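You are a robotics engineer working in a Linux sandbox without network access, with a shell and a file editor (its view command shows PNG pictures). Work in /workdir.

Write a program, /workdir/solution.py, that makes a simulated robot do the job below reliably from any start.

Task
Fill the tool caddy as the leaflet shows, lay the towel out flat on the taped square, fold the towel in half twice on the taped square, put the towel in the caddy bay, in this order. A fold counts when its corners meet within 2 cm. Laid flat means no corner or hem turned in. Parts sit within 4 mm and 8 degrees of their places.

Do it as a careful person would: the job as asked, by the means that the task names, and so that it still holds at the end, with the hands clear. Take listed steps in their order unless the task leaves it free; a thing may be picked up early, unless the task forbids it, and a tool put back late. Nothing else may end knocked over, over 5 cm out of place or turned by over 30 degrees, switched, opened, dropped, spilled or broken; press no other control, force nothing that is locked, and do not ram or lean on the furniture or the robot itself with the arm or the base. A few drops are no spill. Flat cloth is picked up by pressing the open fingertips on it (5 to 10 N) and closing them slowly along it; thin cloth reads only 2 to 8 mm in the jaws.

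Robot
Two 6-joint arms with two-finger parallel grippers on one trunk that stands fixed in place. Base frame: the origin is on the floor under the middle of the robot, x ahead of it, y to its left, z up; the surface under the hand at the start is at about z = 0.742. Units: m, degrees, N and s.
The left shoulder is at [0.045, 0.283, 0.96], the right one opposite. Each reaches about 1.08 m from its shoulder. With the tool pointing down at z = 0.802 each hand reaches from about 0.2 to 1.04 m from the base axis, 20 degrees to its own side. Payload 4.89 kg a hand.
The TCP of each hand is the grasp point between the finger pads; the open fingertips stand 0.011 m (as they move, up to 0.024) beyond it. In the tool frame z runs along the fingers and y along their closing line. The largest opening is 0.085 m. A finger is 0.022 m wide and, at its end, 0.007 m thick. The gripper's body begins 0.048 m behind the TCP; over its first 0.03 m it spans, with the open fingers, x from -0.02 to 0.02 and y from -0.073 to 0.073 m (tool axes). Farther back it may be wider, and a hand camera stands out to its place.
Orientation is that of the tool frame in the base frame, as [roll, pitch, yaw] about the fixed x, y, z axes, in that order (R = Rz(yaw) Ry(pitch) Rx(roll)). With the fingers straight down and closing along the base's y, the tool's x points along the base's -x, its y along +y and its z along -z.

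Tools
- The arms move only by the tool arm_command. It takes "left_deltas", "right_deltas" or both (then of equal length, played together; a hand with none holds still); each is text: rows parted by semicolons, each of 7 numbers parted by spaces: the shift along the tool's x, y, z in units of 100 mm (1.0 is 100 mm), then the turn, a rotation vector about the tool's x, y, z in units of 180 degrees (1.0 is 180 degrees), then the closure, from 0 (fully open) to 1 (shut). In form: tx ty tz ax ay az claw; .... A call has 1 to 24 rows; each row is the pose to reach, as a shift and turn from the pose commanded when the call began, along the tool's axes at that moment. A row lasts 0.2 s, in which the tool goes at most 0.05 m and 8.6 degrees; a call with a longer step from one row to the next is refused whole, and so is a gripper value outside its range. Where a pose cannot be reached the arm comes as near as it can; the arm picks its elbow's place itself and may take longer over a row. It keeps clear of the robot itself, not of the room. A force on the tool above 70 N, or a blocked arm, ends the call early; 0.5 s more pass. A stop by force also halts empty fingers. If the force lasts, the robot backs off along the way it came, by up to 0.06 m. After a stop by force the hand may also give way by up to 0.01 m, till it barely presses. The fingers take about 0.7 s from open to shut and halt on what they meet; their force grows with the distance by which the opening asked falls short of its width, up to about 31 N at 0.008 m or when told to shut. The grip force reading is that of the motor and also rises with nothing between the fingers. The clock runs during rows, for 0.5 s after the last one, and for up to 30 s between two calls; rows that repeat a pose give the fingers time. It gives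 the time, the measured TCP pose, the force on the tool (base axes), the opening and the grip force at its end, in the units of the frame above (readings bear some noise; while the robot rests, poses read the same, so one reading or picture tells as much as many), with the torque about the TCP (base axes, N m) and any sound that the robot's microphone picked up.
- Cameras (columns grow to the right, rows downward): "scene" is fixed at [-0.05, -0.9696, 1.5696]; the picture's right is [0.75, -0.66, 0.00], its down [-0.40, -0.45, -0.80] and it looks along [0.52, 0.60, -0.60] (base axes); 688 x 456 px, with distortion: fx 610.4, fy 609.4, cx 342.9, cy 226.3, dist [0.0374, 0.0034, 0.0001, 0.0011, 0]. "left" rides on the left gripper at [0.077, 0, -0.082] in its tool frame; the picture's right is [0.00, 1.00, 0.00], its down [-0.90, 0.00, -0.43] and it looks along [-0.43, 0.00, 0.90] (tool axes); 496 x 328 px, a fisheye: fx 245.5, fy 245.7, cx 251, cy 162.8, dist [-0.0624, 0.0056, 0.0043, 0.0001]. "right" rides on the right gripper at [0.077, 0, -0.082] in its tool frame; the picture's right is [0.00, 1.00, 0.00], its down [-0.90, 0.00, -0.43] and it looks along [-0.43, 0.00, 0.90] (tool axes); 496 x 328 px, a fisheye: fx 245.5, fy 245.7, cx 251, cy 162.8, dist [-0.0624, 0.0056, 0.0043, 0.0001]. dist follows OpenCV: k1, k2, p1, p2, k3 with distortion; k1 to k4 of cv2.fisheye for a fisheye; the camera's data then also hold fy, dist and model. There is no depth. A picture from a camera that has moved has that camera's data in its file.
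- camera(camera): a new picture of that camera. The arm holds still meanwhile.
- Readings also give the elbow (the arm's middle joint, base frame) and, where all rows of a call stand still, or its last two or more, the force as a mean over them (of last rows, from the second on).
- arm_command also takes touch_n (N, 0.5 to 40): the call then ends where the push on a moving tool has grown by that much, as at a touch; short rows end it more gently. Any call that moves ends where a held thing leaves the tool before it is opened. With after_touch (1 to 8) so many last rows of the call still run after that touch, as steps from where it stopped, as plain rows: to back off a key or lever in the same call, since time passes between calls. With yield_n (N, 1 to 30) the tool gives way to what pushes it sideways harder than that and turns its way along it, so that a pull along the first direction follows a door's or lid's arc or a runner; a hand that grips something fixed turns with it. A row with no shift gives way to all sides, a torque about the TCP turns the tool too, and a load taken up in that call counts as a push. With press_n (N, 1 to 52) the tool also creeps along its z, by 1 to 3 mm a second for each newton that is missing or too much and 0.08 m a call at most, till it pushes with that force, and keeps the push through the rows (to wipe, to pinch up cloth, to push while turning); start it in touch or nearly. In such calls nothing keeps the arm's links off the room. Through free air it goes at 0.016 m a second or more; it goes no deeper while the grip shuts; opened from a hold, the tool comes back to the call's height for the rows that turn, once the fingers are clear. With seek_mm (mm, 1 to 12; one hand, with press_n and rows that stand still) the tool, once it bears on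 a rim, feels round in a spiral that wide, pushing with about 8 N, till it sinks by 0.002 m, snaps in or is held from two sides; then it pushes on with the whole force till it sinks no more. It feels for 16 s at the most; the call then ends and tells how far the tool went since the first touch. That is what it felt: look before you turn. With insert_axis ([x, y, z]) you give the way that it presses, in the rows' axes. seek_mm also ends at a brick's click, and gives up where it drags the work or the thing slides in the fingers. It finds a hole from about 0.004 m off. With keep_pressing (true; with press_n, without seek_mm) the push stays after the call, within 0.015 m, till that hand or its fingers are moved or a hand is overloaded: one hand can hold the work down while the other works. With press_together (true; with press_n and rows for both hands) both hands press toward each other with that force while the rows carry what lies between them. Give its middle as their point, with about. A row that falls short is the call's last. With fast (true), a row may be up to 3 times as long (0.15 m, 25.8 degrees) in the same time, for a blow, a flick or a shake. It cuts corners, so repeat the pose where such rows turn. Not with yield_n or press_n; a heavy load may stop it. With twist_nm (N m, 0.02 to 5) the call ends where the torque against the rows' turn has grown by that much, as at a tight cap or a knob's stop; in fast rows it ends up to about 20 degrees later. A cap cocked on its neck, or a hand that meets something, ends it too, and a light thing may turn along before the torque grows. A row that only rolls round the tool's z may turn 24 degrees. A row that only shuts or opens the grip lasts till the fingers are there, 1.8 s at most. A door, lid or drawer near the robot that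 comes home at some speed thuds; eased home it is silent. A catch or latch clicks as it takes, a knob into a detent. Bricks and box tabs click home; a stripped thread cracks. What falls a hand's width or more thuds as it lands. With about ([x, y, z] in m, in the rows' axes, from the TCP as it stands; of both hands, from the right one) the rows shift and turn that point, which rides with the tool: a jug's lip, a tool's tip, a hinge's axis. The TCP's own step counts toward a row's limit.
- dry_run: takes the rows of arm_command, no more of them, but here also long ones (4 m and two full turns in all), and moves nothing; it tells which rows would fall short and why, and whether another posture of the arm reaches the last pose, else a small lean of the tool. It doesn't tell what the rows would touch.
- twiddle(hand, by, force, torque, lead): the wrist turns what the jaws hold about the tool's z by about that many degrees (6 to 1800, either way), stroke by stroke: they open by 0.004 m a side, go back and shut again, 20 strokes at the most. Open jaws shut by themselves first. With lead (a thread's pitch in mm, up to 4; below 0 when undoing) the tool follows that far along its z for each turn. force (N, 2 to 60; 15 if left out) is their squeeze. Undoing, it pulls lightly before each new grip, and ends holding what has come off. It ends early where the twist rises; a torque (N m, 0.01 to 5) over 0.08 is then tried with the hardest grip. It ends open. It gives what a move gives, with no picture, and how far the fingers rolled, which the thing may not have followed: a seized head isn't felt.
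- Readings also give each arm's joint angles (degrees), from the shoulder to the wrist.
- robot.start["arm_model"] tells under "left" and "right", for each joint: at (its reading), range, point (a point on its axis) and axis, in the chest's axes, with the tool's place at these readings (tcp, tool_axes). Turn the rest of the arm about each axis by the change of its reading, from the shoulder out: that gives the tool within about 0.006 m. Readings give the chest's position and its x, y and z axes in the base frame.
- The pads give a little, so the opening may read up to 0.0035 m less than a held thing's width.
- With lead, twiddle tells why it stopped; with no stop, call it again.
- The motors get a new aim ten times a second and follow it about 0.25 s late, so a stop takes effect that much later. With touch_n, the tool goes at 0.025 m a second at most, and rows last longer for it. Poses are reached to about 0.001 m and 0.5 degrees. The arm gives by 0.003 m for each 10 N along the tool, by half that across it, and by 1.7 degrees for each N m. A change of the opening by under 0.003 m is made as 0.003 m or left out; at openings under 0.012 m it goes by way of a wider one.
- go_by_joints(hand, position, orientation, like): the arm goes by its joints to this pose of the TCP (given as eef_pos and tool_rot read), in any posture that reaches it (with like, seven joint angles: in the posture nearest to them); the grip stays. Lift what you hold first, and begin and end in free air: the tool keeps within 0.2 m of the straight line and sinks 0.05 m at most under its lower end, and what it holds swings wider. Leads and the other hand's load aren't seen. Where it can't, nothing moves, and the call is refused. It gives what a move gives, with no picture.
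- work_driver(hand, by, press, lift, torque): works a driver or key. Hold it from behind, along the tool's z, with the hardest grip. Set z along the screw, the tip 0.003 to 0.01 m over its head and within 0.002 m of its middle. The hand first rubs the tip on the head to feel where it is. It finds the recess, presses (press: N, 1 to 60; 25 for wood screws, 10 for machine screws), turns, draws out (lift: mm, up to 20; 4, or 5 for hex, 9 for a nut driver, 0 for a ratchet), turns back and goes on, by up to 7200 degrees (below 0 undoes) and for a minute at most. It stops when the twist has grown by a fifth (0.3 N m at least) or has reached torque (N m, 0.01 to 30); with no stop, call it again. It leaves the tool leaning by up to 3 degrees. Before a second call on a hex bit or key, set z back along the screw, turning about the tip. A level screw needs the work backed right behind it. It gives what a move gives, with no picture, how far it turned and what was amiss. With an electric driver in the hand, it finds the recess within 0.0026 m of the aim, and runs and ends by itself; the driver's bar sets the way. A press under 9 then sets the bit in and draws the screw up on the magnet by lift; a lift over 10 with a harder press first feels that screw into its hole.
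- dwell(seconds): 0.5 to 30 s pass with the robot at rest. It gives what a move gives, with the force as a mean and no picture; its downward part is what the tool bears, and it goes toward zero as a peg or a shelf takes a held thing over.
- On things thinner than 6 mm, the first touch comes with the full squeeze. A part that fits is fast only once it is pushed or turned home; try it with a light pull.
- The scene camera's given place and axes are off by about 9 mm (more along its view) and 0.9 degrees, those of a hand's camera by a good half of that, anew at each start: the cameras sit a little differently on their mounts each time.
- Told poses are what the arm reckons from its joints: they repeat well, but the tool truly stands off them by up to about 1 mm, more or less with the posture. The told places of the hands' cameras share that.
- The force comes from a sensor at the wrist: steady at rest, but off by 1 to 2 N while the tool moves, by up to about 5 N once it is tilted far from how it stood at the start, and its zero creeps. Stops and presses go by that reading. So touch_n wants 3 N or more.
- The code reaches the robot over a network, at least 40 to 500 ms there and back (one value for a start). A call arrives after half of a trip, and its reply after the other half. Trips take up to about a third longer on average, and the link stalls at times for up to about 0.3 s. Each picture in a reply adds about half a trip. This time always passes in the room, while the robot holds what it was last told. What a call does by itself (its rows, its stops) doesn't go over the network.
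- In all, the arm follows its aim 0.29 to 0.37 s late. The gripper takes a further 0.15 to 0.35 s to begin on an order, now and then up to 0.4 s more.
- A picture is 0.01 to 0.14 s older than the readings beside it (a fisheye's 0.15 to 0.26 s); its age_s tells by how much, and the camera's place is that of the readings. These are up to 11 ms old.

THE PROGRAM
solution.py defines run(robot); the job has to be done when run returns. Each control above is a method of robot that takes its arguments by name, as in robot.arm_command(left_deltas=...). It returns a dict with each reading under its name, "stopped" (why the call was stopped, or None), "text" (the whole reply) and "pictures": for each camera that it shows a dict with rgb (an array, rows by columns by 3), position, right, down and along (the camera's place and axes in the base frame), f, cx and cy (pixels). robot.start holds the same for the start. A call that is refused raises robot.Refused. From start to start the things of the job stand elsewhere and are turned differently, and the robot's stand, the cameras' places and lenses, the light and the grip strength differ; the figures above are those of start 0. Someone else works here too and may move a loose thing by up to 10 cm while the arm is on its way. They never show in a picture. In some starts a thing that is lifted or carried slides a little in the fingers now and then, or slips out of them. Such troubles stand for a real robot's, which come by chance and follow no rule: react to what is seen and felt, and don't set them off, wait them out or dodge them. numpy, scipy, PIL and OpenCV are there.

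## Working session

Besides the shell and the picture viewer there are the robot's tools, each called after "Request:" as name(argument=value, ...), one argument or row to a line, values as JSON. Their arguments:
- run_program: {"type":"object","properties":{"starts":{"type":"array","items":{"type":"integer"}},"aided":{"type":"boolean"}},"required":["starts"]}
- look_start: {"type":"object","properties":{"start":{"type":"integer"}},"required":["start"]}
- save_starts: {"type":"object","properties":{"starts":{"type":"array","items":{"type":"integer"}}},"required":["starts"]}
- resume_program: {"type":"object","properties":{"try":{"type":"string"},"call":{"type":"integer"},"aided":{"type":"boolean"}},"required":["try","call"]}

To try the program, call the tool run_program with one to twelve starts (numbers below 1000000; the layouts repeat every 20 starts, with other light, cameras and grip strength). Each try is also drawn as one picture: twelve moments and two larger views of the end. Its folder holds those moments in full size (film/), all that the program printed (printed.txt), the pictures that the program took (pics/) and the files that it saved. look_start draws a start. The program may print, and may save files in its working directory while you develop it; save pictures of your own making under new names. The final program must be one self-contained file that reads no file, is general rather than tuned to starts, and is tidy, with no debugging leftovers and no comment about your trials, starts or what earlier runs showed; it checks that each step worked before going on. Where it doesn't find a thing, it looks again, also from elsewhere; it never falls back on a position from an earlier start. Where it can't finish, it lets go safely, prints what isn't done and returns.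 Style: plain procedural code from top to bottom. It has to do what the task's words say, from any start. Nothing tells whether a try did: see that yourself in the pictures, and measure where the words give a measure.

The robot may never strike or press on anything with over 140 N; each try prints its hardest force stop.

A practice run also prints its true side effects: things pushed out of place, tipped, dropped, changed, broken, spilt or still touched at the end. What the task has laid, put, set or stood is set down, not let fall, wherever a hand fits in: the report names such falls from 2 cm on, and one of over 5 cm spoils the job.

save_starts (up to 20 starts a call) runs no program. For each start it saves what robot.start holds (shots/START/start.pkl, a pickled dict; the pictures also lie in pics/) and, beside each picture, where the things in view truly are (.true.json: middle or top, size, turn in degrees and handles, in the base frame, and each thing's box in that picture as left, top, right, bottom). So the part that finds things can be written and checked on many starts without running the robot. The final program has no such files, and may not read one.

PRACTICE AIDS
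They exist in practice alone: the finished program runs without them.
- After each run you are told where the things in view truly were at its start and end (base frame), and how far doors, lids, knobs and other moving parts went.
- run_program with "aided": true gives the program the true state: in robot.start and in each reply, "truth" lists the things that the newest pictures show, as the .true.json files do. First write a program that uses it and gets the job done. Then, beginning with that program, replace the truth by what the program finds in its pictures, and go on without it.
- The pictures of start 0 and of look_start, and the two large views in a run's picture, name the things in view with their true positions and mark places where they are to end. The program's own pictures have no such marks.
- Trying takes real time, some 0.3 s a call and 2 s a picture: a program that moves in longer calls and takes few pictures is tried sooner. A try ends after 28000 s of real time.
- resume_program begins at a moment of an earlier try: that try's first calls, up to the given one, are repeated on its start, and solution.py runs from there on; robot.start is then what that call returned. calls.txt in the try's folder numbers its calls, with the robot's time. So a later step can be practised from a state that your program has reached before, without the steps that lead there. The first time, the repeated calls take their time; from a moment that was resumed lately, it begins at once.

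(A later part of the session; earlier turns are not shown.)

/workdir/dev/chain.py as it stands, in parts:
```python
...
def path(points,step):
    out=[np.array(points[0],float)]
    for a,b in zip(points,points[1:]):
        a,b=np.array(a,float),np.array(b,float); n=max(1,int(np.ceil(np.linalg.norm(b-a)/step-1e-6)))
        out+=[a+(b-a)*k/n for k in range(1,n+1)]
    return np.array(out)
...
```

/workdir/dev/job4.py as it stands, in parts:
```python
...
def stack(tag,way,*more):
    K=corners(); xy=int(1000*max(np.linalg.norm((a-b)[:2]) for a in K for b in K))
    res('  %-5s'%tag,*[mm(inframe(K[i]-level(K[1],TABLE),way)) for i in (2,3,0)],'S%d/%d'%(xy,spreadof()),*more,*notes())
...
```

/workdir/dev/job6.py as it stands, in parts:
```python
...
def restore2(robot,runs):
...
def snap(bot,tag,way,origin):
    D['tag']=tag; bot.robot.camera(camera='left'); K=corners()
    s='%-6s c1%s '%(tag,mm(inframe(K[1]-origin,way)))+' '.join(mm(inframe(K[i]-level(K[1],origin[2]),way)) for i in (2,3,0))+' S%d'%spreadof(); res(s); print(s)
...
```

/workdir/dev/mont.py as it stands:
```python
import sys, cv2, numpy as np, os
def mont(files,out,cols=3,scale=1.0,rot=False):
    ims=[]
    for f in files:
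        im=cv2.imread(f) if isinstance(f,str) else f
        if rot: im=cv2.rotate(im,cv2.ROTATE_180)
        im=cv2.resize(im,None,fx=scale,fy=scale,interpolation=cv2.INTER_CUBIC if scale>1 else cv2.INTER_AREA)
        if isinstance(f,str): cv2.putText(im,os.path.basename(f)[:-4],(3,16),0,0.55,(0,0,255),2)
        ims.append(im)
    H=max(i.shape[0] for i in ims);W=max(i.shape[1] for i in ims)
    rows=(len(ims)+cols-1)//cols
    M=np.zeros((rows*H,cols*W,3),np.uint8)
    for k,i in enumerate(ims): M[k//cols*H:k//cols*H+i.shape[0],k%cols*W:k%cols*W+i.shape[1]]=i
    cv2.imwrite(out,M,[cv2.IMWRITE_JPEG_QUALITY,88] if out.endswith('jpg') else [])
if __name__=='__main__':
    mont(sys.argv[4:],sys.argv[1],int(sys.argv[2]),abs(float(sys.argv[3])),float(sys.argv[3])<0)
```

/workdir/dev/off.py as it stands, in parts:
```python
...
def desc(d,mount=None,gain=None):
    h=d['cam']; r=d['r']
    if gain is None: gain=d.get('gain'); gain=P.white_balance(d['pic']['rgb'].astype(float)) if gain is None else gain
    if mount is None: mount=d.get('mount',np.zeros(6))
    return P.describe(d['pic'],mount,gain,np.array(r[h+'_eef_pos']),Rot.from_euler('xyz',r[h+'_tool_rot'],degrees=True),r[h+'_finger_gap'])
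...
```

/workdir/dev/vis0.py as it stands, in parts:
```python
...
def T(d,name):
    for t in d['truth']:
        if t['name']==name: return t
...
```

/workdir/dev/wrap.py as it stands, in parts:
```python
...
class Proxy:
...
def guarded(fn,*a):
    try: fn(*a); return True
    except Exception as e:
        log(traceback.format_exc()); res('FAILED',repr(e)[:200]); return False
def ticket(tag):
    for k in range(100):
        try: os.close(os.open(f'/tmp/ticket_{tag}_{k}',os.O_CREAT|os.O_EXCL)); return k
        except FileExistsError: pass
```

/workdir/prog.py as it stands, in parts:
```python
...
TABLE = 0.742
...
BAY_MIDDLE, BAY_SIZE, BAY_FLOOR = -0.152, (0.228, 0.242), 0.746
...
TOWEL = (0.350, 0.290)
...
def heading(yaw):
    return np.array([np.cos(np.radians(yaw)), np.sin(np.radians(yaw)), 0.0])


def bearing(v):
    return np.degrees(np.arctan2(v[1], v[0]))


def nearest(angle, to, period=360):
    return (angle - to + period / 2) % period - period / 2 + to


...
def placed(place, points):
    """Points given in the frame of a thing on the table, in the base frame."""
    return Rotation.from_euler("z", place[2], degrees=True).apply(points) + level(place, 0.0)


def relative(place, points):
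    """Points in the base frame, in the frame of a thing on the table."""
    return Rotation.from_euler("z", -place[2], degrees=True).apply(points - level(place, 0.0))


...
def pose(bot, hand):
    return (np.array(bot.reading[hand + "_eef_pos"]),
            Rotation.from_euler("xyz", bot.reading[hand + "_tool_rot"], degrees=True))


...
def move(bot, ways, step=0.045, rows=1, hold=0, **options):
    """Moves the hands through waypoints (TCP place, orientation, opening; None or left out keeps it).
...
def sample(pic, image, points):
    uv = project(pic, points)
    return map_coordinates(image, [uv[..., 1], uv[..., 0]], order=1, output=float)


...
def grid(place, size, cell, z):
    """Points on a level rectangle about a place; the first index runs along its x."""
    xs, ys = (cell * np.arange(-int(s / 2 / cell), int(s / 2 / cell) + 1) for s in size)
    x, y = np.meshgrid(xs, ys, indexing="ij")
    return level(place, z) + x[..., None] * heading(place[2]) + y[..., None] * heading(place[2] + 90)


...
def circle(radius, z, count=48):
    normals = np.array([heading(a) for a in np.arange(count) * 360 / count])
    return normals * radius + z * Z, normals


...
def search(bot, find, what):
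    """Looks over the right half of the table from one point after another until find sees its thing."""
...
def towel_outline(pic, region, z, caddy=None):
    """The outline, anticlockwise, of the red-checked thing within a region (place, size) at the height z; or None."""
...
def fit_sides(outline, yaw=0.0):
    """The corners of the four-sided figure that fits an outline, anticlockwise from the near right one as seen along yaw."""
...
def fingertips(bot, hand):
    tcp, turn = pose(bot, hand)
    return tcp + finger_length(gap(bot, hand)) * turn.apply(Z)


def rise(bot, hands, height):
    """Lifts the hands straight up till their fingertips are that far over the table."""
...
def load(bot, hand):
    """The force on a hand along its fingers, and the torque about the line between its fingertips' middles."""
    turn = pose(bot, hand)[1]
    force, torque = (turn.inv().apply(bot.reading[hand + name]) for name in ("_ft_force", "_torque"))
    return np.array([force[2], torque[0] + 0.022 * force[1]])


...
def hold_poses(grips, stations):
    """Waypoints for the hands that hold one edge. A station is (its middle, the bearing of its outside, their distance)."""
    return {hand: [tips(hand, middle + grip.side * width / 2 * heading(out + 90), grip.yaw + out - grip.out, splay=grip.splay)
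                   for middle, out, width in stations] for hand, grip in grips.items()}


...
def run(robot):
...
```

View /workdir/v/a.png

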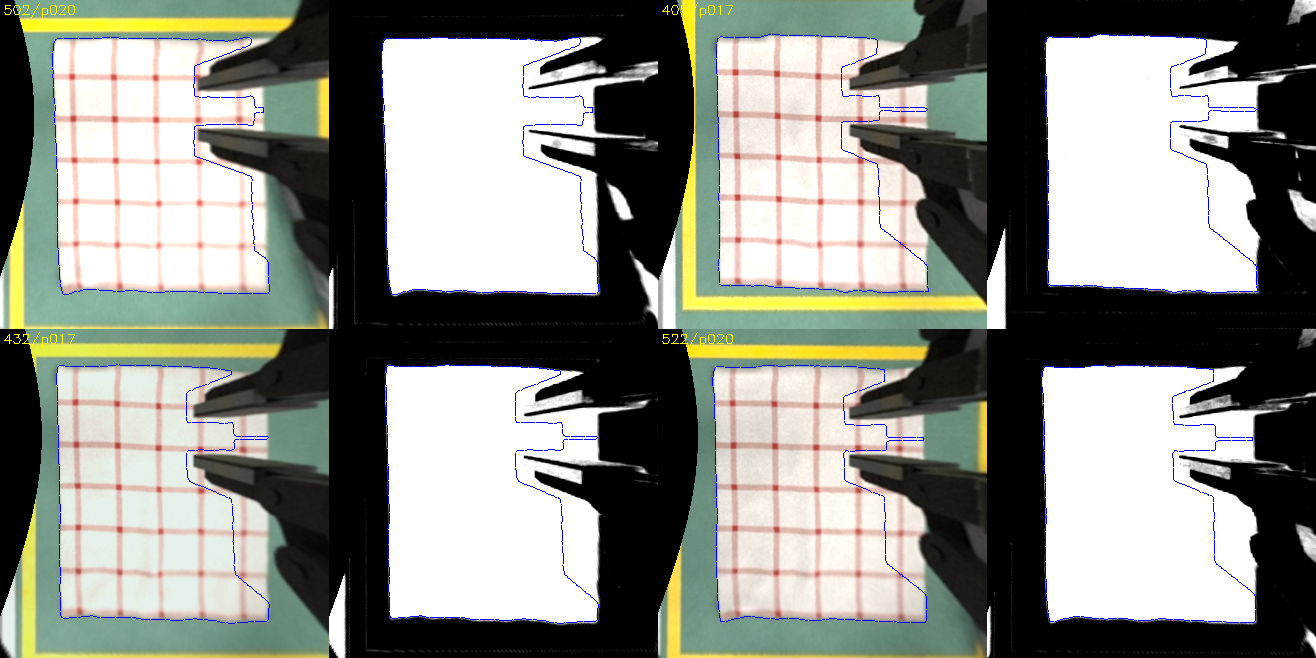

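```bash
cd /workdir/dev; cat > o30.py <<'E'
from off import *
from prog import *
for dd in sorted(glob.glob('/workdir/runs/065*')):
    fs=sorted(glob.glob(dd+'/p*.pkl')); 
    i=[k for k,f in enumerate(fs) if 'slant' in f][0]
    d0=pickle.load(open(fs[i-1],'rb')); d1=pickle.load(open(fs[i],'rb'))
    K=np.array(T(d1,'towel')['own_corners']); c=K.mean(0)
    o=towel_outline(desc(d0),((*c[:2],0),(0.7,0.7)),TABLE+0.002); p=desc(d1)
    s=towel_outline(p,((*c[:2],0),(0.6,0.6)),TABLE+0.002)
    q=fit_sides(o); seen=o[:,:2].astype(np.float32)
    out=[]
    for j in (0,3):
        near=s[np.linalg.norm(s-q[j],axis=1)<0.04]
        v=[cv2.pointPolygonTest(seen,tuple(map(float,x[:2])),True) for x in near]
        k=np.linalg.norm(K-q[j],axis=1).argmin()
        mid=s[(np.linalg.norm(s-q[j],axis=1)>0.05)&(np.linalg.norm(s-q[j],axis=1)<0.10)&(abs(s[:,0]-q[j][0])<0.02)]
        w=[cv2.pointPolygonTest(seen,tuple(map(float,x[:2])),True) for x in mid]
        out.append('z%2d jut %.1f base %.1f blunt %.1f'%(1000*(K[k][2]-TABLE),-1000*min(v,default=0),-1000*np.median(w),1000*np.linalg.norm((o-q[j])[:,:2],axis=1).min()))
    print(dd[-3:],fs[i-1][-12:],out,np.round(p.position-c,2))
E
python3 o30.py
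```

```text
405 eft_look.pkl ['z 2 jut -0.1 base -0.2 blunt 3.2', 'z 1 jut 0.0 base -2.7 blunt 0.6'] [0.08 0.12 0.26]
409 eft_look.pkl ['z 2 jut -0.0 base -1.5 blunt 1.7', 'z 1 jut 1.5 base -2.2 blunt 1.1'] [0.08 0.12 0.26]
411 eft_look.pkl ['z 1 jut -0.0 base -1.5 blunt 3.4', 'z 1 jut -0.0 base -0.0 blunt 2.2'] [0.08 0.12 0.26]
414 eft_look.pkl ['z 1 jut 1.5 base -0.1 blunt 3.4', 'z 1 jut -1.5 base -1.3 blunt 3.4'] [0.08 0.12 0.26]
418 eft_look.pkl ['z 2 jut -0.0 base -3.0 blunt 3.3', 'z 1 jut -1.7 base -4.4 blunt 2.5'] [0.08 0.12 0.25]
421 eft_look.pkl ['z 2 jut -1.5 base -3.0 blunt 3.9', 'z 1 jut 0.0 base -1.5 blunt 1.5'] [0.08 0.11 0.25]
424 eft_spyv.pkl ['z 1 jut -0.0 base -1.4 blunt 3.8', 'z 1 jut -1.5 base -0.5 blunt 1.7'] [0.08 0.12 0.27]
430 eft_look.pkl ['z 1 jut -1.8 base -1.8 blunt 4.5', 'z 4 jut 1.5 base -3.3 blunt 1.1'] [0.08 0.11 0.27]
432 eft_look.pkl ['z 1 jut 1.5 base 0.7 blunt 3.3', 'z 5 jut 3.0 base -0.0 blunt 1.0'] [0.08 0.11 0.25]
502 eft_look.pkl ['z 2 jut -3.0 base -3.0 blunt 2.9', 'z13 jut 1.5 base -4.0 blunt 3.6'] [0.07 0.12 0.24]
503 eft_look.pkl ['z 2 jut -1.5 base -1.6 blunt 2.9', 'z 1 jut 0.0 base -2.6 blunt 2.3'] [0.09 0.12 0.25]
522 eft_look.pkl ['z 1 jut -0.4 base -1.5 blunt 2.4', 'z11 jut 4.7 base -1.2 blunt 2.3'] [0.08 0.12 0.25]
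```

```bash
cd /workdir; for r in 048 049 050 052 059 065; do for d in runs/${r}_start*; do [ -f $d/res.txt ] || continue; t=$(grep -h TWICE $d/res.txt | tail -1 | cut -c1-75); b=$(grep -h -E "BAY" $d/res.txt | tail -1 | cut -c1-60); g=$(grep -h -o -E "g\[[0-9]+\]" $d/res.txt | tail -1); echo "${d#runs/} $t | $b $g"; done; done | sed 's/_start/ /; s/ TWICE//; s/->stow//; s/True.*centre//' | cut -c1-150
```

```text
048 400   [4,1,2] [1,-6,10] [-5,-5,13] S11/15 g[51,62] |   BAYB  [12,7,5] [6,-8,7] [4,-7,14] S15/17 centre [0,-5] g[47]
048 401   [5,3,2] [5,-5,9] [4,-3,11] S8/11 g[49,32] |   BAYB  [9,2,5] [5,-12,9] [3,-12,12] S15/17 centre [1,-9] g[67]
048 403   [6,5,2] [7,-8,10] [2,-8,13] S13/17 g[52,52] |   BAYA  [10,1,5] [108,-105,5] [105,-108,6] S150/150 centre [ 
048 404   [5,-1,3] [8,-1,9] [2,1,10] S7/11 g[45,59] |   BAYB  [7,4,5] [8,-8,6] [4,-10,15] S14/17 centre [13,-10] g[48]
048 405   [4,1,2] [7,5,12] [1,9,13] S8/14 g[46,61] |   BAYB  [28,70,5] [8,43,10] [4,3,15] S75/75 centre [-26,2] g[34]
048 408   [5,3,2] [6,0,10] [0,-4,11] S9/12 g[99,64] |   BAYA  [12,-46,5] [63,-158,5] [59,-159,10] S170/170 centre  
048 409   [4,0,2] [5,-3,9] [1,-3,13] S6/12 g[48,65] |   BAYA  [57,-102,12] [52,-114,13] [46,-119,13] S127/128 cent 
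048 410   [7,1,2] [6,3,9] [0,-2,13] S8/13 g[106,63] |   BAYB  [33,-6,5] [32,-13,7] [30,-11,12] S34/34 centre [0,-5 g[83]
048 412   [6,0,2] [7,-1,9] [1,-3,13] S6/12 g[77,60] |   BAYA  [108,-122,5] [103,-125,9] [94,-128,14] S162/162 cent 
048 413   [5,2,2] [5,2,9] [-1,-1,11] S5/10 g[48,64] |   BAYB  [11,8,5] [11,2,7] [4,-5,14] S13/16 centre [-3,-5] g[59]
048 415   [5,0,2] [9,1,9] [7,6,12] S9/14 g[41,60] |   BAYB  [10,7,5] [7,2,9] [6,-2,15] S12/14 centre [3,-13] g[48]
048 417   [3,-4,3] [2,-10,8] [-4,-7,14] S9/15 g[59,67] |   BAYB  [1,-5,6] [11,-16,5] [6,-19,15] S20/22 centre [-3,-6] g[73]
049 402  |  
049 406  |  
049 407  |  
049 411   [5,2,1] [13,-4,7] [7,-1,12] S13/14 g[36,56] |   BAY   [22,-28,5] [28,-42,10] [21,-48,14] S51/52 centre [-9 g[36]
049 420   [4,1,4] [2,0,16] [-24,3,13] S28/29 g[40,32] |   BAY   [12,11,5] [7,-1,16] [-12,-5,15] S28/30 centre [1,-4] g[48]
049 422  |  
049 423   [22,1,2] [22,-17,5] [26,-16,13] S30/32 g[27,34] |   BAY   [21,11,6] [26,-13,5] [25,-21,11] S32/33 centre [4,-1 g[91]
049 426   [6,7,2] [0,1,16] [-13,2,15] S19/23 g[44,31] |   BAY   [14,4,5] [8,-3,13] [3,-1,14] S14/15 centre [-2,0] t3 g[60]
049 427  |  
049 442   [3,4,2] [9,0,10] [8,3,15] S9/16 g[48,33] |   BAY   [4,3,6] [14,0,9] [10,0,10] S13/14 centre [0,9] t362  g[63]
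049 447   [2,1,2] [5,8,11] [-2,2,14] S8/13 g[84,64] |   BAY   [6,-3,6] [5,-6,8] [1,-13,12] S13/14 centre [4,-4] t3 g[60]
049 462   [11,17,4] [-1,-2,10] [2,5,15] S22/22 g[43,35] |   BAY   [7,24,5] [-6,-9,7] [-3,-8,12] S36/36 centre [0,3] t3 g[74]
050 414  |  
050 440  |  
050 443  |  
050 466  |  
050 467  |  
050 482  |  
050 486  |  
050 487  |  
050 502  |  
050 506  |  
050 507  |  
050 522  |  
052 416   [3,5,2] [5,9,9] [-1,1,12] S10/12  g[48,68] |   BAY   [10,6,6] [10,3,10] [6,-5,12] S11/13  [2,2 g[48]
052 419   [10,2,1] [12,-7,4] [9,-6,6] S14/14  g[104] left1 z1 |   BAY   [13,6,5] [18,-5,6] [17,-2,9] S18/18  [7,- g[55]
052 460   [7,-1,2] [8,-2,10] [2,6,12] S9/12  g[41,52] |   BAY   [20,7,5] [18,-41,5] [14,-43,7] S50/50  [- g[64]
052 463   [22,-16,1] [33,-7,7] [30,3,7] S33/33  g[51,37] |   BAY   [9,-5,7] [12,-1,11] [8,3,14] S12/13  [-1, g[51]
052 480   [8,2,1] [17,-6,5] [15,-8,7] S18/18  g[77] left1 z32 |   BAY   [9,21,5] [18,-5,6] [18,-7,7] S30/30  [-1, g[67]
052 526   [4,7,3] [17,5,9] [-10,17,8] S29/29  g[52,40] |   BAY   [3,0,6] [12,-8,13] [-6,-10,16] S18/18  [- g[76]
052 527   [11,7,1] [20,3,1] [17,-3,6] S20/20  g[59] left1 z3 |   BAY   [13,5,5] [26,4,5] [23,5,7] S26/26  [-3,0] g[73]
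052 542   [23,-14,1] [26,-15,2] [25,-13,8] S30/30  g[88] left1 z1 |   BAY   [35,-6,5] [35,-8,6] [35,-11,10] S37/37  [ g[60]
052 546   [7,4,2] [9,0,8] [5,2,12] S8/12  g[47,29] |   BAY   [11,5,5] [4,-4,10] [1,-4,12] S13/15  [1,- g[81]
052 547   [5,3,2] [8,5,9] [5,8,13] S9/15  g[44,65] |   BAY   [13,3,6] [17,6,9] [15,7,12] S18/18  [2,-3 g[65]
052 562   [18,-17,1] [19,-19,5] [15,-18,13] S27/27  g[48,80] |   BAY   [24,-11,5] [21,-19,6] [18,-18,13] S28/28  g[60]
052 582   [11,6,1] [23,3,1] [16,5,9] S23/23  g[40] left1 z25 |   BAY   [14,7,5] [24,0,5] [24,6,11] S25/25  [7,2] g[48]
059 401   [2,0,3] [2,-5,10] [-2,-3,13] S5/12  g[51,65] |   BAY   [15,7,5] [11,-8,7] [11,-6,10] S16/16  [2, g[84]
059 404   [6,2,2] [7,0,11] [3,1,13] S7/12  g[45,56] |   BAY   [14,10,5] [19,7,9] [15,3,12] S20/20  [-1, g[109]
059 408   [5,5,1] [-10,-5,9] [-17,-7,11] S25/26  g[55,68] |   BAY   [17,14,5] [-15,-6,11] [-13,-6,15] S38/38  g[64]
059 410   [3,-3,2] [-8,5,10] [-15,1,11] S18/20  g[50,59] |   BAY   [9,3,5] [-12,3,11] [-18,0,15] S27/28  [-1 g[53]
059 412   [15,24,1] [14,15,2] [14,7,4] S28/28  g[112] left1 z64 |   BAY   [14,25,5] [13,13,5] [15,7,5] S28/28  [-5, g[92]
059 413   [6,4,3] [17,0,4] [16,-4,11] S17/19  g[39,36] |   BAY   [5,4,5] [11,-6,7] [11,-9,9] S15/15  [-9,0 g[76]
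059 415   [3,-2,3] [6,-2,9] [1,0,12] S6/11  g[43,67] |   BAY   [10,3,6] [16,5,7] [16,2,11] S16/17  [-6,0 g[48]
059 417   [0,-4,3] [3,3,9] [-4,7,11] S11/13  g[95,87] |   BAY   [6,3,6] [9,7,7] [6,9,13] S12/13  [-8,2] t g[76]
059 422   [1,4,3] [-25,-10,14] [-30,-10,16] S34/36  g[51,60] |   BAY   [3,-4,5] [-30,-30,15] [-33,-30,19] S44/46 True centr g[60]
059 423   [6,4,1] [0,2,10] [-6,0,12] S12/16  g[49,68] |   BAY   [4,0,6] [-5,-9,11] [-9,-14,15] S19/21  [- g[68]
059 482   [23,-14,1] [60,12,1] [47,15,30] S61/61 ->spread g[25,31] |  
059 483   [4,1,2] [-2,5,10] [-8,1,12] S11/15  g[44,48] |   BAY   [10,3,6] [7,2,10] [4,-1,13] S10/10  [2,4] g[40]
065 405   [5,3,2] [14,6,9] [10,12,13] S15/19  g[80,65] |   BAY   [12,11,5] [18,5,6] [19,11,10] S21/22  [2, g[103]
065 409   [9,3,2] [10,-3,11] [-117,72,9] S147/147  g[44,27] |   BAY   [8,2,6] [7,-10,14] [-117,95,17] S162/162  g[71]
065 411   [7,3,2] [6,-4,8] [2,-4,11] S7/12  g[45,48] |   BAY   [1,8,6] [6,5,8] [5,7,10] S8/9  [-6,0] t27 g[104]
065 414   [5,2,2] [5,0,10] [0,4,13] S6/12  g[109,59] |   BAY   [12,13,6] [13,6,9] [13,8,11] S17/17  [-1, g[99]
065 418   [0,-6,3] [3,-2,10] [-1,-3,12] S6/11  g[76,65] |   BAY   [5,6,7] [7,8,8] [6,-1,7] S10/11  [-2,-1]  g[87]
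065 421   [0,1,3] [1,-1,8] [-3,-1,11] S4/10  g[76,60] |   BAY   [12,-8,5] [33,-12,5] [33,-13,7] S35/35  [ g[96]
065 424   [7,-1,3] [8,-5,9] [5,-1,12] S10/12  g[56,64] |   BAY   [4,2,6] [3,-1,7] [8,2,7] S8/8  [-4,5] t27 g[68]
065 430   [5,0,2] [8,5,9] [3,5,12] S9/12  g[44,65] |   BAY   [8,3,7] [20,12,8] [17,7,9] S23/23  [-11,- g[112]
065 432   [7,2,1] [9,-3,8] [7,0,12] S9/13  g[48,31] |   BAY   [10,8,5] [17,-1,6] [16,0,9] S17/17  [-3,- g[101]
065 502   [2,1,2] [-1,11,22] [-7,10,21] S12/23  g[47,44] |   BAY   [30,-3,5] [31,-3,12] [25,-9,13] S30/31  [ g[133]
065 503   [7,2,2] [6,1,9] [3,1,13] S7/12  g[64,72] |   BAY   [11,10,6] [9,2,8] [7,0,9] S14/14  [0,-12] g[124]
065 522   [21,-14,1] [31,-11,2] [33,1,14] S33/35  g[56,36] |   BAY   [26,-9,5] [33,-11,7] [35,-2,11] S35/35  [ g[56]
```

```bash
cd /workdir/dev; cat > o31.py <<'E'
from off import *
from prog import *
import re
ims=[]
for a in sys.argv[2:]:
    run,tag,*k=a.split(':'); fs=[f for f in sorted(glob.glob('/workdir/runs/'+run+'/p*.pkl')) if re.search(tag,f)]
    f=fs[int(k[0]) if k else -1]
    d=pickle.load(open(f,'rb')); t=T(d,'towel'); K=np.array(t['own_corners']); p=desc(d)
    c=np.array(t['centre']); g=grid((c[0],c[1],180),(0.28,0.28),0.0008,TABLE+0.010)
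    im=np.stack([sample(p,p.rgb[...,k],g) for k in (2,1,0)],-1); im=((im-0.25)*300).clip(0,255).astype(np.uint8).copy()
    for i,q in enumerate(relative((c[0],c[1],180),K)):
        xy=(int((q[1]+0.14)/0.0008),int((q[0]+0.14)/0.0008)); cv2.circle(im,xy,2,(255,0,0),-1); cv2.putText(im,str(i),(xy[0]+3,xy[1]),0,0.4,(200,0,0),1)
    cv2.putText(im,run[-3:]+tag,(3,14),0,0.45,(0,255,255),1); ims+=[im]
    print(a,np.round(t['size'],3))
mont(ims,'/workdir/v/a.png',int(sys.argv[1]),1)
E
python3 o31.py 4 065_start421:twice 065_start421:prepat:0 065_start502:twice 065_start502:prepat:0 065_start430:twice 065_start430:prepat:0 065_start411:twice 065_start411:prepat:0
```

```text
Traceback (most recent call last):
  File "/workdir/dev/o31.py", line 14, in <module>
    print(a,np.round(t['size'],3))
                     ~^^^^^^^^
KeyError: 'size'
```

View /workdir/v/a.png

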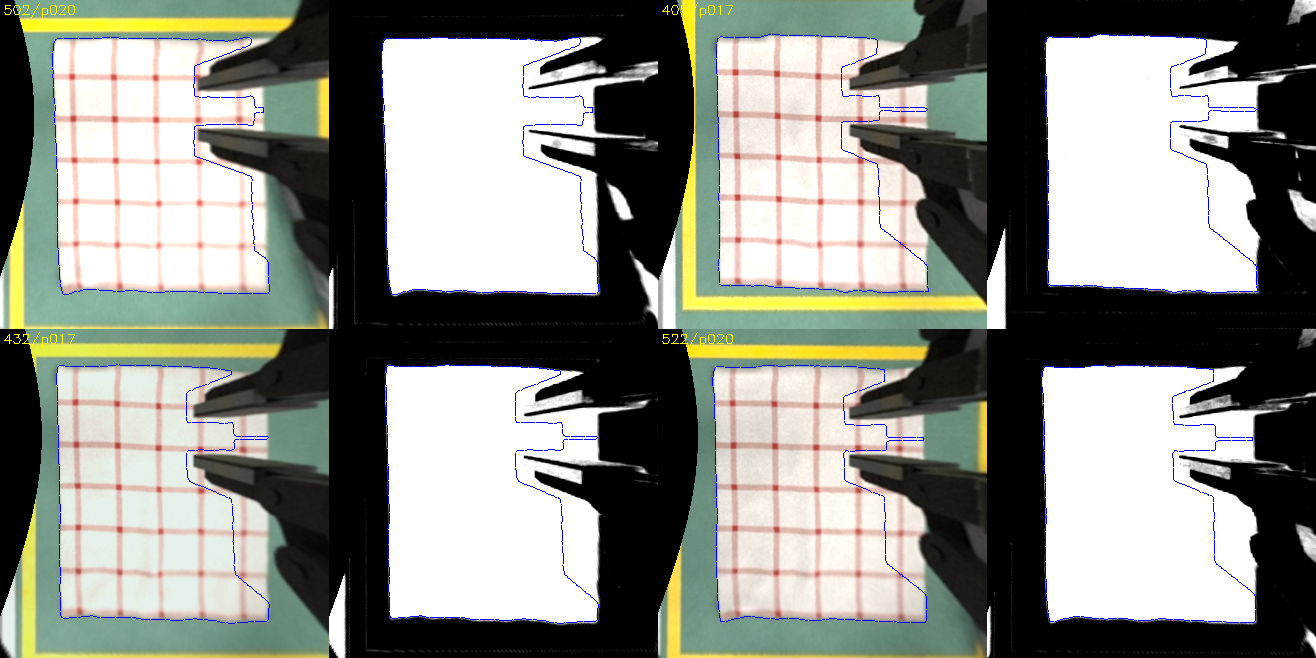

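```bash
cd /workdir/dev; sed -i "s/print(a,np.round(t\['size'\],3))/print(a,{k:v for k,v in t.items() if k in ('top','open_share','extent')}, list(t) if a==sys.argv[2] else '')/" o31.py; python3 o31.py 4 065_start421:twice 065_start421:prepat:0 065_start502:twice 065_start502:prepat:0 065_start430:twice 065_start430:prepat:0 065_start411:twice 065_start411:prepat:0
```

```text
065_start421:twice {} ['name', 'centre', 'corners', 'top_z', 'own_corners', 'lies_open']
065_start421:prepat:0 {} 
065_start502:twice {} 
065_start502:prepat:0 {} 
065_start430:twice {} 
065_start430:prepat:0 {} 
065_start411:twice {} 
065_start411:prepat:0 {} 
```

View /workdir/v/a.png

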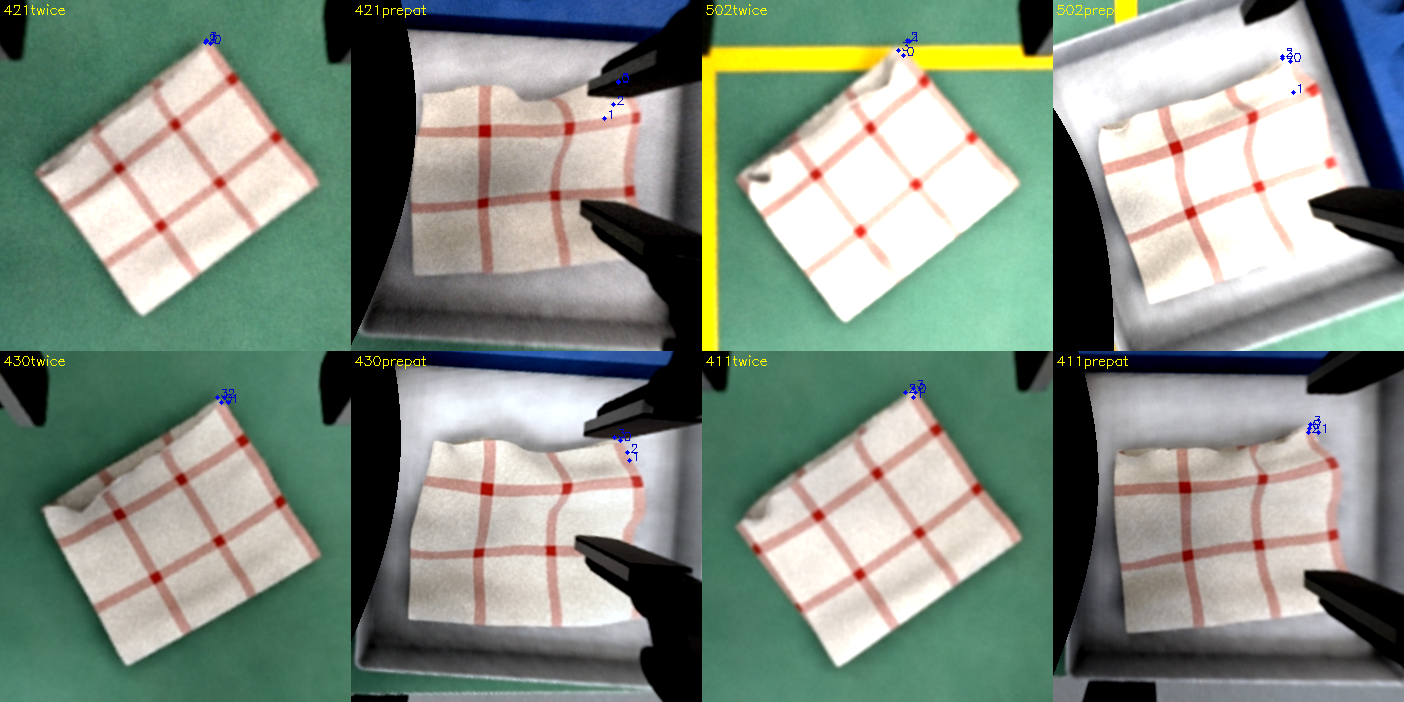

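```bash
cd /workdir; cat dev/job6.py; for r in 060 061 062 063 064; do cat runs/${r}_*/res.txt | cut -c1-120; done; tail -32 runs/065_start421/log.txt | cut -c1-150
```

```text
import sys; sys.path.insert(0,'/workdir/dev')
from job5 import *
def pinch2(bot,grips,bite,thick=0.0034,press=9,margin=0.016,keep=0.85,rate=0.0033,pics=False):
    opening=bite+margin; g=grips['left']; h='left'
    point=g.point-(bite-opening/2)*heading(g.out)
    roll=Rotation.from_rotvec(thick/(opening+0.007)*heading(g.out+90))
    way=[tips(h,point+z*Z,g.yaw,opening,True,g.splay) for z in (0.03,0.012,0.005,0.003)]
    move(bot,{h:[(p,roll*t,o) for p,t,o in way]},hold=3); idle=P.load(bot,h)
    move(bot,{h:[()]},rows=5,press_n=press)
    f,t=P.load(bot,h)-idle; NOTE.append('u%+.1f'%(t/(max(-f,4)*(opening+0.007)/2)))
    widths=np.linspace(opening,0.02,int((opening-0.02)/rate)+1); way=[]; tcp,turn=pose(bot,h)
    for reached,asked in zip([*widths,0.008],[*widths[1:],0.0,0.0]):
        roll=keep*turn.apply(Y)[2]*(1-(opening+0.007)/(max(reached,0.02)+0.007))
        way.append((tcp-(opening-reached)/2*heading(g.out),turn*Rotation.from_rotvec(roll*X),asked))
    if pics:
        while len(way)>5:
            move(bot,{h:way[:3]},hold=1,press_n=press); way=way[3:]; D['tag']='closing'; bot.robot.camera(camera='left')
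            f,t=P.load(bot,h)-idle; NOTE.append('%d:%+.1f(%.0f)'%(1000*gap(bot,h),t/(max(-f,4)*(gap(bot,h)+0.007)/2),-f))
    move(bot,{h:way},hold=3,press_n=press)
    bot.reading=bot.robot.dwell(seconds=1.0); NOTE.append('g%d'%(1e4*gap(bot,h)))
def resumed(robot,runs='052*'):
    bot=restore(robot,'twice',runs); bot.folds=2
    pic=look(bot,'left'); o=towel_outline(pic,((*pic.position[:2],0),(0.7,0.7)),TABLE+0.002,bot.caddy)
    D['way']=30; return bot,o
def lift_test(bot,outline,bite=0.056,inset=0.075,**kw):
    corners=fit_sides(outline,SPINE); first=bearing(corners[2]-corners[1])-90
    grips={"left":SimpleNamespace(point=corners[1]+inset*heading(first+90),out=first,yaw=first-90,side=0,splay=0)}
    P.hover(bot,grips,min(bite,0.069)); pinch2(bot,grips,bite,**kw)
    tip,back=fingertips(bot,'left'),-heading(first); hang=0.145-bite
    move(bot,hold_poses(grips,[(p,first,0) for p in (tip+0.04*Z+0.01*back,tip+0.07*Z+0.035*back)]),step=0.02,hold=3)
    D['tag']='lifted'; look(bot,'left'); NOTE.append('g%d z%s'%(1e4*gap(bot,'left'),mm(corners_z())))
    move(bot,hold_poses(grips,[(tip+hang*(Z+0.6*back)+d*Z,first,0) for d in (0,0.07)]),step=0.025,hold=3)
    D['tag']='hung'; look(bot,'left'); NOTE.append('g%d z%s'%(1e4*gap(bot,'left'),mm(corners_z()-fingertips(bot,'left')[2]+TABLE)))
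def corners_z(): return corners()[[1,2,3,0],2]-TABLE
def restore2(robot,runs):
    import re
    def near(f): return min(np.abs(np.array(eval(m))-robot.start['left_eef_pos']).max() for m in re.findall(r' l (\[[^\]]*\])',open(f).read()))
    f=min(glob.glob('/workdir/runs/%s/log.txt'%runs),key=near)
    dr=os.path.dirname(f); bot=begin(robot); bot.reading=robot.start
    for g in sorted(glob.glob(dr+'/p*.pkl')):
        d=pickle.load(open(g,'rb'))
        for t in d['truth']: D['truth'].setdefault(t['name'],t)
        if 'gain' in d: bot.mount[d['cam']]=d['mount']; bot.gain[d['cam']]=d['gain']
    t=truth('taped square'); bot.square=np.r_[(t.get('top') or t['centre'])[:2],0.0]; bot.caddy=tcaddy()
    for h in HANDS: bot.opening[h]=0.0 if gap(bot,h)<0.013 else min(OPEN,gap(bot,h))
    bot.source=dr.split('/')[-1]; return bot
def snap(bot,tag,way,origin):
    D['tag']=tag; bot.robot.camera(camera='left'); K=corners()
    s='%-6s c1%s '%(tag,mm(inframe(K[1]-origin,way)))+' '.join(mm(inframe(K[i]-level(K[1],origin[2]),way)) for i in (2,3,0))+' S%d'%spreadof(); res(s); print(s)
def release_test(bot,opening=0.05,pull=0.02,height=0.025,backs=(0.045,0.03,0.016),lateral=0.055,two=False):
    out=nearest(bot.caddy[2],0,90); ahead=heading(out); end=level(fingertips(bot,'left'),BAY_FLOOR)
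    grips={"left":SimpleNamespace(point=end,out=out,yaw=out-90,side=0,splay=0)}
    snap(bot,'held',out,end)
    if height!=0.025: move(bot,hold_poses(grips,[(end+height*Z+max(0.025-height,0)*ahead,out,0)]),step=0.01,hold=2)
    if two:
        move(bot,{'left':[(None,None,0.03)]},hold=3); move(bot,{'left':[(pose(bot,'left')[0]+pull*ahead,None,opening)]},step=0.008,hold=3)
    else: move(bot,{'left':[(pose(bot,'left')[0]+pull*ahead,None,opening)]},hold=3)
    snap(bot,'open',out,end); rise(bot,grips,0.07); snap(bot,'up',out,end)
    edge=end+(0.066+pull-0.01)*ahead-lateral*heading(out+90)
    pat(bot,grips,edge,out,0,ahead,backs); snap(bot,'pat',out,end)
059_start404 {}
held   c1[40,-35,17] [-7,-7,31] [-4,-3,43] [-13,-6,70] S54
open   c1[64,-57,1] [6,11,2] [10,10,4] [9,6,4] S14
up     c1[64,-57,1] [6,11,2] [10,10,4] [9,6,4] S14
pat    c1[71,-56,1] [14,10,1] [18,7,5] [13,2,8] S19
##   TWICE [0,1,3] [1,-1,8] [-3,-1,11] S4/10 ->stow g[76,60]
109  200.9  844 follow_caddy       l [0.6457,-0.0753,0.9473] F[0.2,1.0,-0.4] gap 0.0852 g0  
110   pic 28 left follow_caddy
111  202.1  849 hover              l [0.6457,-0.0749,0.9472] F[0.2,1.1,-0.3] gap 0.0852 g0  
112  205.7  854 hover              l [0.7296,0.3291,0.8046] F[0.9,0.7,0.4] gap 0.0820 g0  
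113   pic 29 left still_there
114  208.1  862 touch_down         l [0.7289,0.3278,0.7577] F[0.0,-0.1,-0.3] gap 0.0820 g0  
115  209.8  870 pinch              l [0.729,0.3279,0.7554] F[0.1,0.1,8.6] T[-0.02,0.08,0.01] R[-177.9,0.0,127.1] gap 0.0833 g4 {'press_n': 9} 
116  216.3  920 pinch              l [0.7012,0.306,0.7687] F[1.9,1.7,8.8] T[-0.08,0.07,0.0] R[-173.9,0.1,127.2] gap 0.0096 g41 {'press_n': 9} 
118  220.3  953 carry              l [0.6705,0.2824,0.8352] F[1.0,0.0,-0.1] gap 0.0089 g39  
119   pic 30 left lifted
120  225.9  992 carry              l [0.515,-0.0828,0.9187] F[0.3,1.4,0.1] gap 0.0089 g38  
121  228.2 1010 carry              l [0.5565,-0.0855,0.8291] F[0.6,0.6,0.0] gap 0.0089 g38  
122  230.2 1023 carry              l [0.5933,-0.0878,0.7954] F[1.3,0.6,0.2] gap 0.0089 g38  
123  232.4 1035 let_go_of_edge     l [0.6136,-0.0888,0.7953] F[0.1,0.1,-0.8] gap 0.0504 g0  
124  233.6 1040 let_go_of_edge     l [0.6135,-0.0888,0.8362] F[1.2,0.2,0.1] gap 0.0504 g0  
125   pic 31 left prepat
##   pre16 [11,-6,5] [31,-9,7] [30,-9,9] S31/32 g[96] left0 z67
126  235.8 1048 pat                l [0.649,-0.1465,0.8197] F[0.7,0.9,-0.2] gap 0.0000 g34  
127  237.8 1056 pat                l [0.652,-0.1467,0.7805] F[0.7,0.1,0.1] gap 0.0000 g34  
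128  239.7 1069 pat                l [0.6559,-0.1468,0.7735] F[-0.9,1.4,7.0] T[-0.01,0.13,0.06] R[179.8,0.0,86.1] gap 0.0000 g34 {'press_n': 7} 
129  240.9 1074 pat                l [0.6553,-0.1463,0.8133] F[0.6,0.3,-0.6] gap 0.0000 g34  
130   pic 32 left prepat
##   pre30 [12,-8,5] [33,-11,5] [33,-12,7] S34/34
131  242.7 1079 pat                l [0.6351,-0.1451,0.8198] F[1.0,-0.3,-0.1] gap 0.0000 g34  
132  244.6 1087 pat                l [0.6382,-0.1464,0.7799] F[0.5,0.1,0.9] gap 0.0000 g34  
133  246.6 1101 pat                l [0.6416,-0.1466,0.7747] F[-0.7,2.1,6.8] T[-0.11,0.12,0.02] R[179.9,0.0,86.6] gap 0.0000 g34 {'press_n': 7} 
134  247.8 1108 pat                l [0.6421,-0.1467,0.8128] F[0.8,0.3,-0.6] gap 0.0000 g33  
135  251.3 1114 follow_caddy       l [0.6454,-0.074,0.9456] F[1.0,1.0,0.1] gap 0.0848 g0  
136   pic 33 left bay
##   BAY   [12,-8,5] [33,-12,5] [33,-13,7] S35/35 True centre [5,2] t251
## PRINT The caddy is filled, and the towel lies in its bay, folded twice.cat: 'runs/060_*/res.txt': No such file or directory
cat: 'runs/061_*/res.txt': No such file or directory
cat: 'runs/062_*/res.txt': No such file or directory
cat: 'runs/063_*/res.txt': No such file or directory
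```

```bash
cd /workdir/dev; cat o27.py; python3 o27.py 4 '065*:lifted'
```

```text
import sys,glob,pickle,cv2,numpy as np,os,re
cols=int(sys.argv[1]); ims=[]
for a in sys.argv[2:]:
    run,rx=a.split(':')
    for dr in sorted(glob.glob('/workdir/runs/'+run)):
        for f in sorted(glob.glob(dr+'/p*.pkl')):
            if not re.search(rx,os.path.basename(f)): continue
            d=pickle.load(open(f,'rb')); im=d['pic']['rgb'][...,::-1].copy()
            x0,x1,y0,y1=eval(os.environ.get('BOX','205,295,150,310')); s=float(os.environ.get('S',2.5))
            im=cv2.resize(im[y0:y1,x0:x1],None,fx=s,fy=s,interpolation=cv2.INTER_CUBIC)
            im=(255*(im/255.)**0.8).astype(np.uint8)
            cv2.putText(im,dr.split('start')[1]+' '+os.path.basename(f)[1:4],(3,14),0,0.5,(0,255,255),1); ims.append(im)
while len(ims)%cols: ims.append(np.zeros_like(ims[0]))
cv2.imwrite('/workdir/v/a.png',np.vstack([np.hstack(ims[i:i+cols]) for i in range(0,len(ims),cols)]))
```

View /workdir/v/a.png

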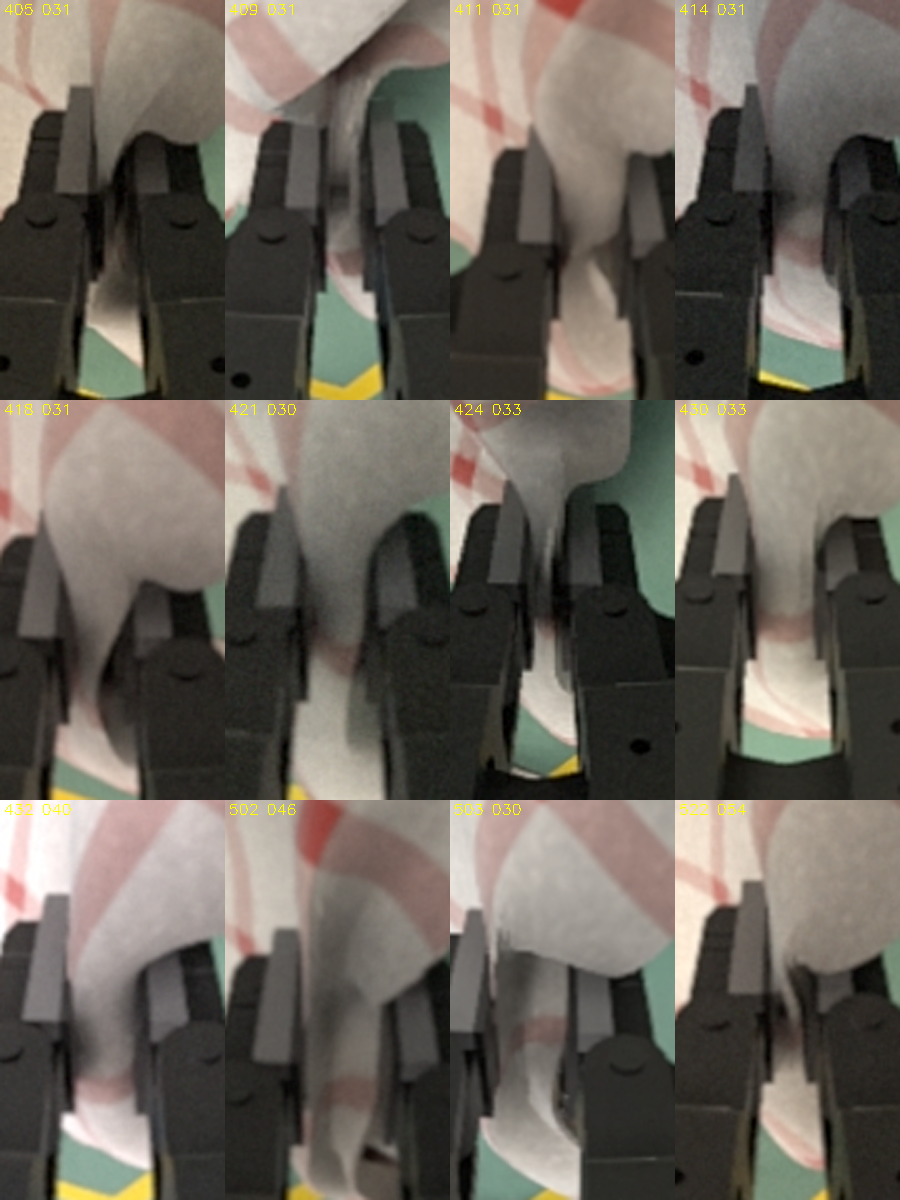

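```bash
cd /workdir; cat >> dev/job6.py <<'E'
def lay_test(bot,mode):
    first=nearest(Rotation.from_euler('xyz',bot.reading['left_tool_rot'],degrees=True).as_euler('zyx',degrees=True)[0],0)
    first=bearing(pose(bot,'left')[1].apply(Y)); first=nearest(first,30,180)
    out=nearest(bot.caddy[2],0,90); ahead=heading(out); back=-heading(first); hang=0.175-0.066; inset=0.075
    grips={"left":SimpleNamespace(point=None,out=first,yaw=first-90,side=0,splay=0)}
    tip=fingertips(bot,'left')-0.07*Z-0.035*back
    bay=placed(bot.caddy,[BAY_MIDDLE,0,BAY_FLOOR])-(TOWEL[0]/4-inset)*heading(out+90)
    foot,lifted=bay-TOWEL[1]/4*ahead,tip+hang*(Z+0.6*back)
    move(bot,hold_poses(grips,((lifted,first,0),(lifted+0.07*Z,first,0),(foot+(hang+0.07)*Z,out,0))),step=0.025,hold=3)
    end=foot+hang*ahead
    move(bot,hold_poses(grips,[(p,out,0) for p in (foot+(hang+0.01)*Z,foot+hang*(0.55*ahead+0.75*Z))]),step=0.015)
    def at(p,lean=0,op=None,**kw):
        q,t,_=hold_poses(grips,[(p,out,0)])['left'][0]; R=Rotation.from_rotvec(-np.radians(lean)*heading(out+90))
        return (p+R.apply(q-p),R*t) if op is None else (p+R.apply(q-p),R*t,op)
    if mode=='base':
        move(bot,{'left':[at(end+0.025*Z)]},step=0.015,hold=2); snap(bot,'held',out,end)
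        move(bot,{'left':[(pose(bot,'left')[0]+0.02*ahead,None,0.05)]},hold=3)
    if mode=='high':
        move(bot,{'left':[at(end+0.05*Z-0.008*ahead)]},step=0.015,hold=2)
        move(bot,{'left':[(pose(bot,'left')[0]+0.012*ahead,None,0.06)]},hold=3)
    if mode=='lean':
        move(bot,{'left':[at(end+0.025*Z,25)]},step=0.015,hold=2)
        move(bot,{'left':[(pose(bot,'left')[0]+0.02*ahead,None,0.06)]},hold=3)
    if mode=='back':
        move(bot,{'left':[at(end+0.025*Z+0.02*ahead),at(end+0.008*Z+0.03*ahead)]},step=0.012,hold=2)
        move(bot,{'left':[()]},rows=4,press_n=4); snap(bot,'down',out,end); p=pose(bot,'left')[0]
        move(bot,{'left':[(p,None,w) for w in np.linspace(0.02,0.07,11)]},hold=2,press_n=4)
    snap(bot,'open',out,end); rise(bot,grips,0.07); snap(bot,'up',out,end)
E
cat > solution.py <<'E'
import sys; sys.path.insert(0,'/workdir/dev')
from job6 import *
def go(robot):
    k=ticket('ah'); bot=restore2(robot,'065*'); mode=['base','high','back','lean'][k%4]; print(bot.source,mode)
    lay_test(bot,mode)
def run(robot): guarded(go,Proxy(robot))
E
grep -n "def guarded" -A10 dev/*.py | head -20; grep -n "def ticket" -A10 dev/*.py | head -14; grep -n "^def move" -A32 prog.py; head -5 runs/065_start421/calls.txt; sed -n 117,122p runs/065_start421/calls.txt | cut -c1-100
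```

```text
dev/wrap.py:56:def guarded(fn,*a):
dev/wrap.py-57-    try: fn(*a); return True
dev/wrap.py-58-    except Exception as e:
dev/wrap.py-59-        log(traceback.format_exc()); res('FAILED',repr(e)[:200]); return False
dev/wrap.py-60-def ticket(tag):
dev/wrap.py-61-    for k in range(100):
dev/wrap.py-62-        try: os.close(os.open(f'/tmp/ticket_{tag}_{k}',os.O_CREAT|os.O_EXCL)); return k
dev/wrap.py-63-        except FileExistsError: pass
dev/lib0.py:105:def ticket(tag):
dev/lib0.py-106-    for k in range(100):
dev/lib0.py-107-        try: os.close(os.open(f'/tmp/ticket_{tag}_{k}',os.O_CREAT|os.O_EXCL)); return k
dev/lib0.py-108-        except FileExistsError: pass
dev/lib0.py-109-def pinch2(T,bite=0.04,op=0.06,F=7,stay=True,z0=TABLE,n=8):
dev/lib0.py-110-    """T: hand -> (edge point, inward unit u, yaw). inner finger lands `bite` inside the edge."""
dev/lib0.py-111-    G={h:(np.array(c)+u*(bite-op/2))*[1,1,0]+Z*(z0+tipz(op)+0.006) for h,(c,u,y) in T.items()}
dev/lib0.py-112-    move('over',**{h:[(G[h]+0.06*Z,down(T[h][2]),claw(op)),(G[h]+0.02*Z,),(G[h],)] for h in T})
dev/lib0.py-113-    move('press',**{h:(None,) for h in T},rows=4,opts=dict(press_n=F))
dev/lib0.py-114-    if stay: r=move('pinch',**{h:(S['cmd'][h][0]+T[h][1]*op/2,None,1.0) for h in T},rows=n,hold=3,opts=dict(press_n=F))
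dev/lib0.py-115-    else: r=move('pinch',**{h:(None,None,1.0) for h in T},rows=2,opts=dict(press_n=F))
--
dev/wrap.py:60:def ticket(tag):
dev/wrap.py-61-    for k in range(100):
173:def move(bot, ways, step=0.045, rows=1, hold=0, **options):
174-    """Moves the hands through waypoints (TCP place, orientation, opening; None or left out keeps it).
175-
176-    Returns False where a touch, a force or the arm's reach cut the move short.
177-    """
178-    paths = {hand: path + path[-1:] * hold for hand, path in plan_rows(bot, ways, step, rows).items()}
179-    for first in range(0, len(paths[next(iter(ways))]) - 1, 24):
180-        deltas = {}
181-        for hand, path in paths.items():
182-            origin, back = path[first][0], path[first][1].inv()
183-            lines = []
184-            for p, turn, opening in path[first + 1:first + 25]:
185-                row = [*back.apply(p - origin) * 10, *(back * turn).as_rotvec() / np.pi, np.clip(1 - opening / OPEN, 0, 1)]
186-                lines.append(" ".join("%.5f" % v for v in row))
187-                bot.opening[hand] = opening
188-            deltas[hand + "_deltas"] = ";".join(lines)
189-        bot.reading = bot.robot.arm_command(**deltas, **options)
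190-        short = max(np.linalg.norm(pose(bot, hand)[0] - path[:first + 25][-1][0]) for hand, path in paths.items())
191-        if bot.reading["stopped"] or "out of reach" in bot.reading["text"] and short > 0.02:
192-            return False
193-    return True
194-
195-
196-def travel(bot, ways, **how):
197-    """A move through free air, which has to arrive. It goes on where cloth only came off an open finger."""
198-    for _ in range(3):
199-        if move(bot, ways, **how):
200-            return
201-        if "left the tool" not in str(bot.reading["stopped"]):
202-            break
203-    raise Blocked("an arm was stopped on its way")
204-
205-
1 1.3 s arm_command
2 2.9 s arm_command
3 3.0 s camera
4 5.9 s arm_command
5 6.1 s camera
117 217.9 s dwell
118 220.3 s arm_command
119 220.4 s camera
120 225.9 s arm_command
121 228.2 s arm_command
122 230.2 s arm_command
```

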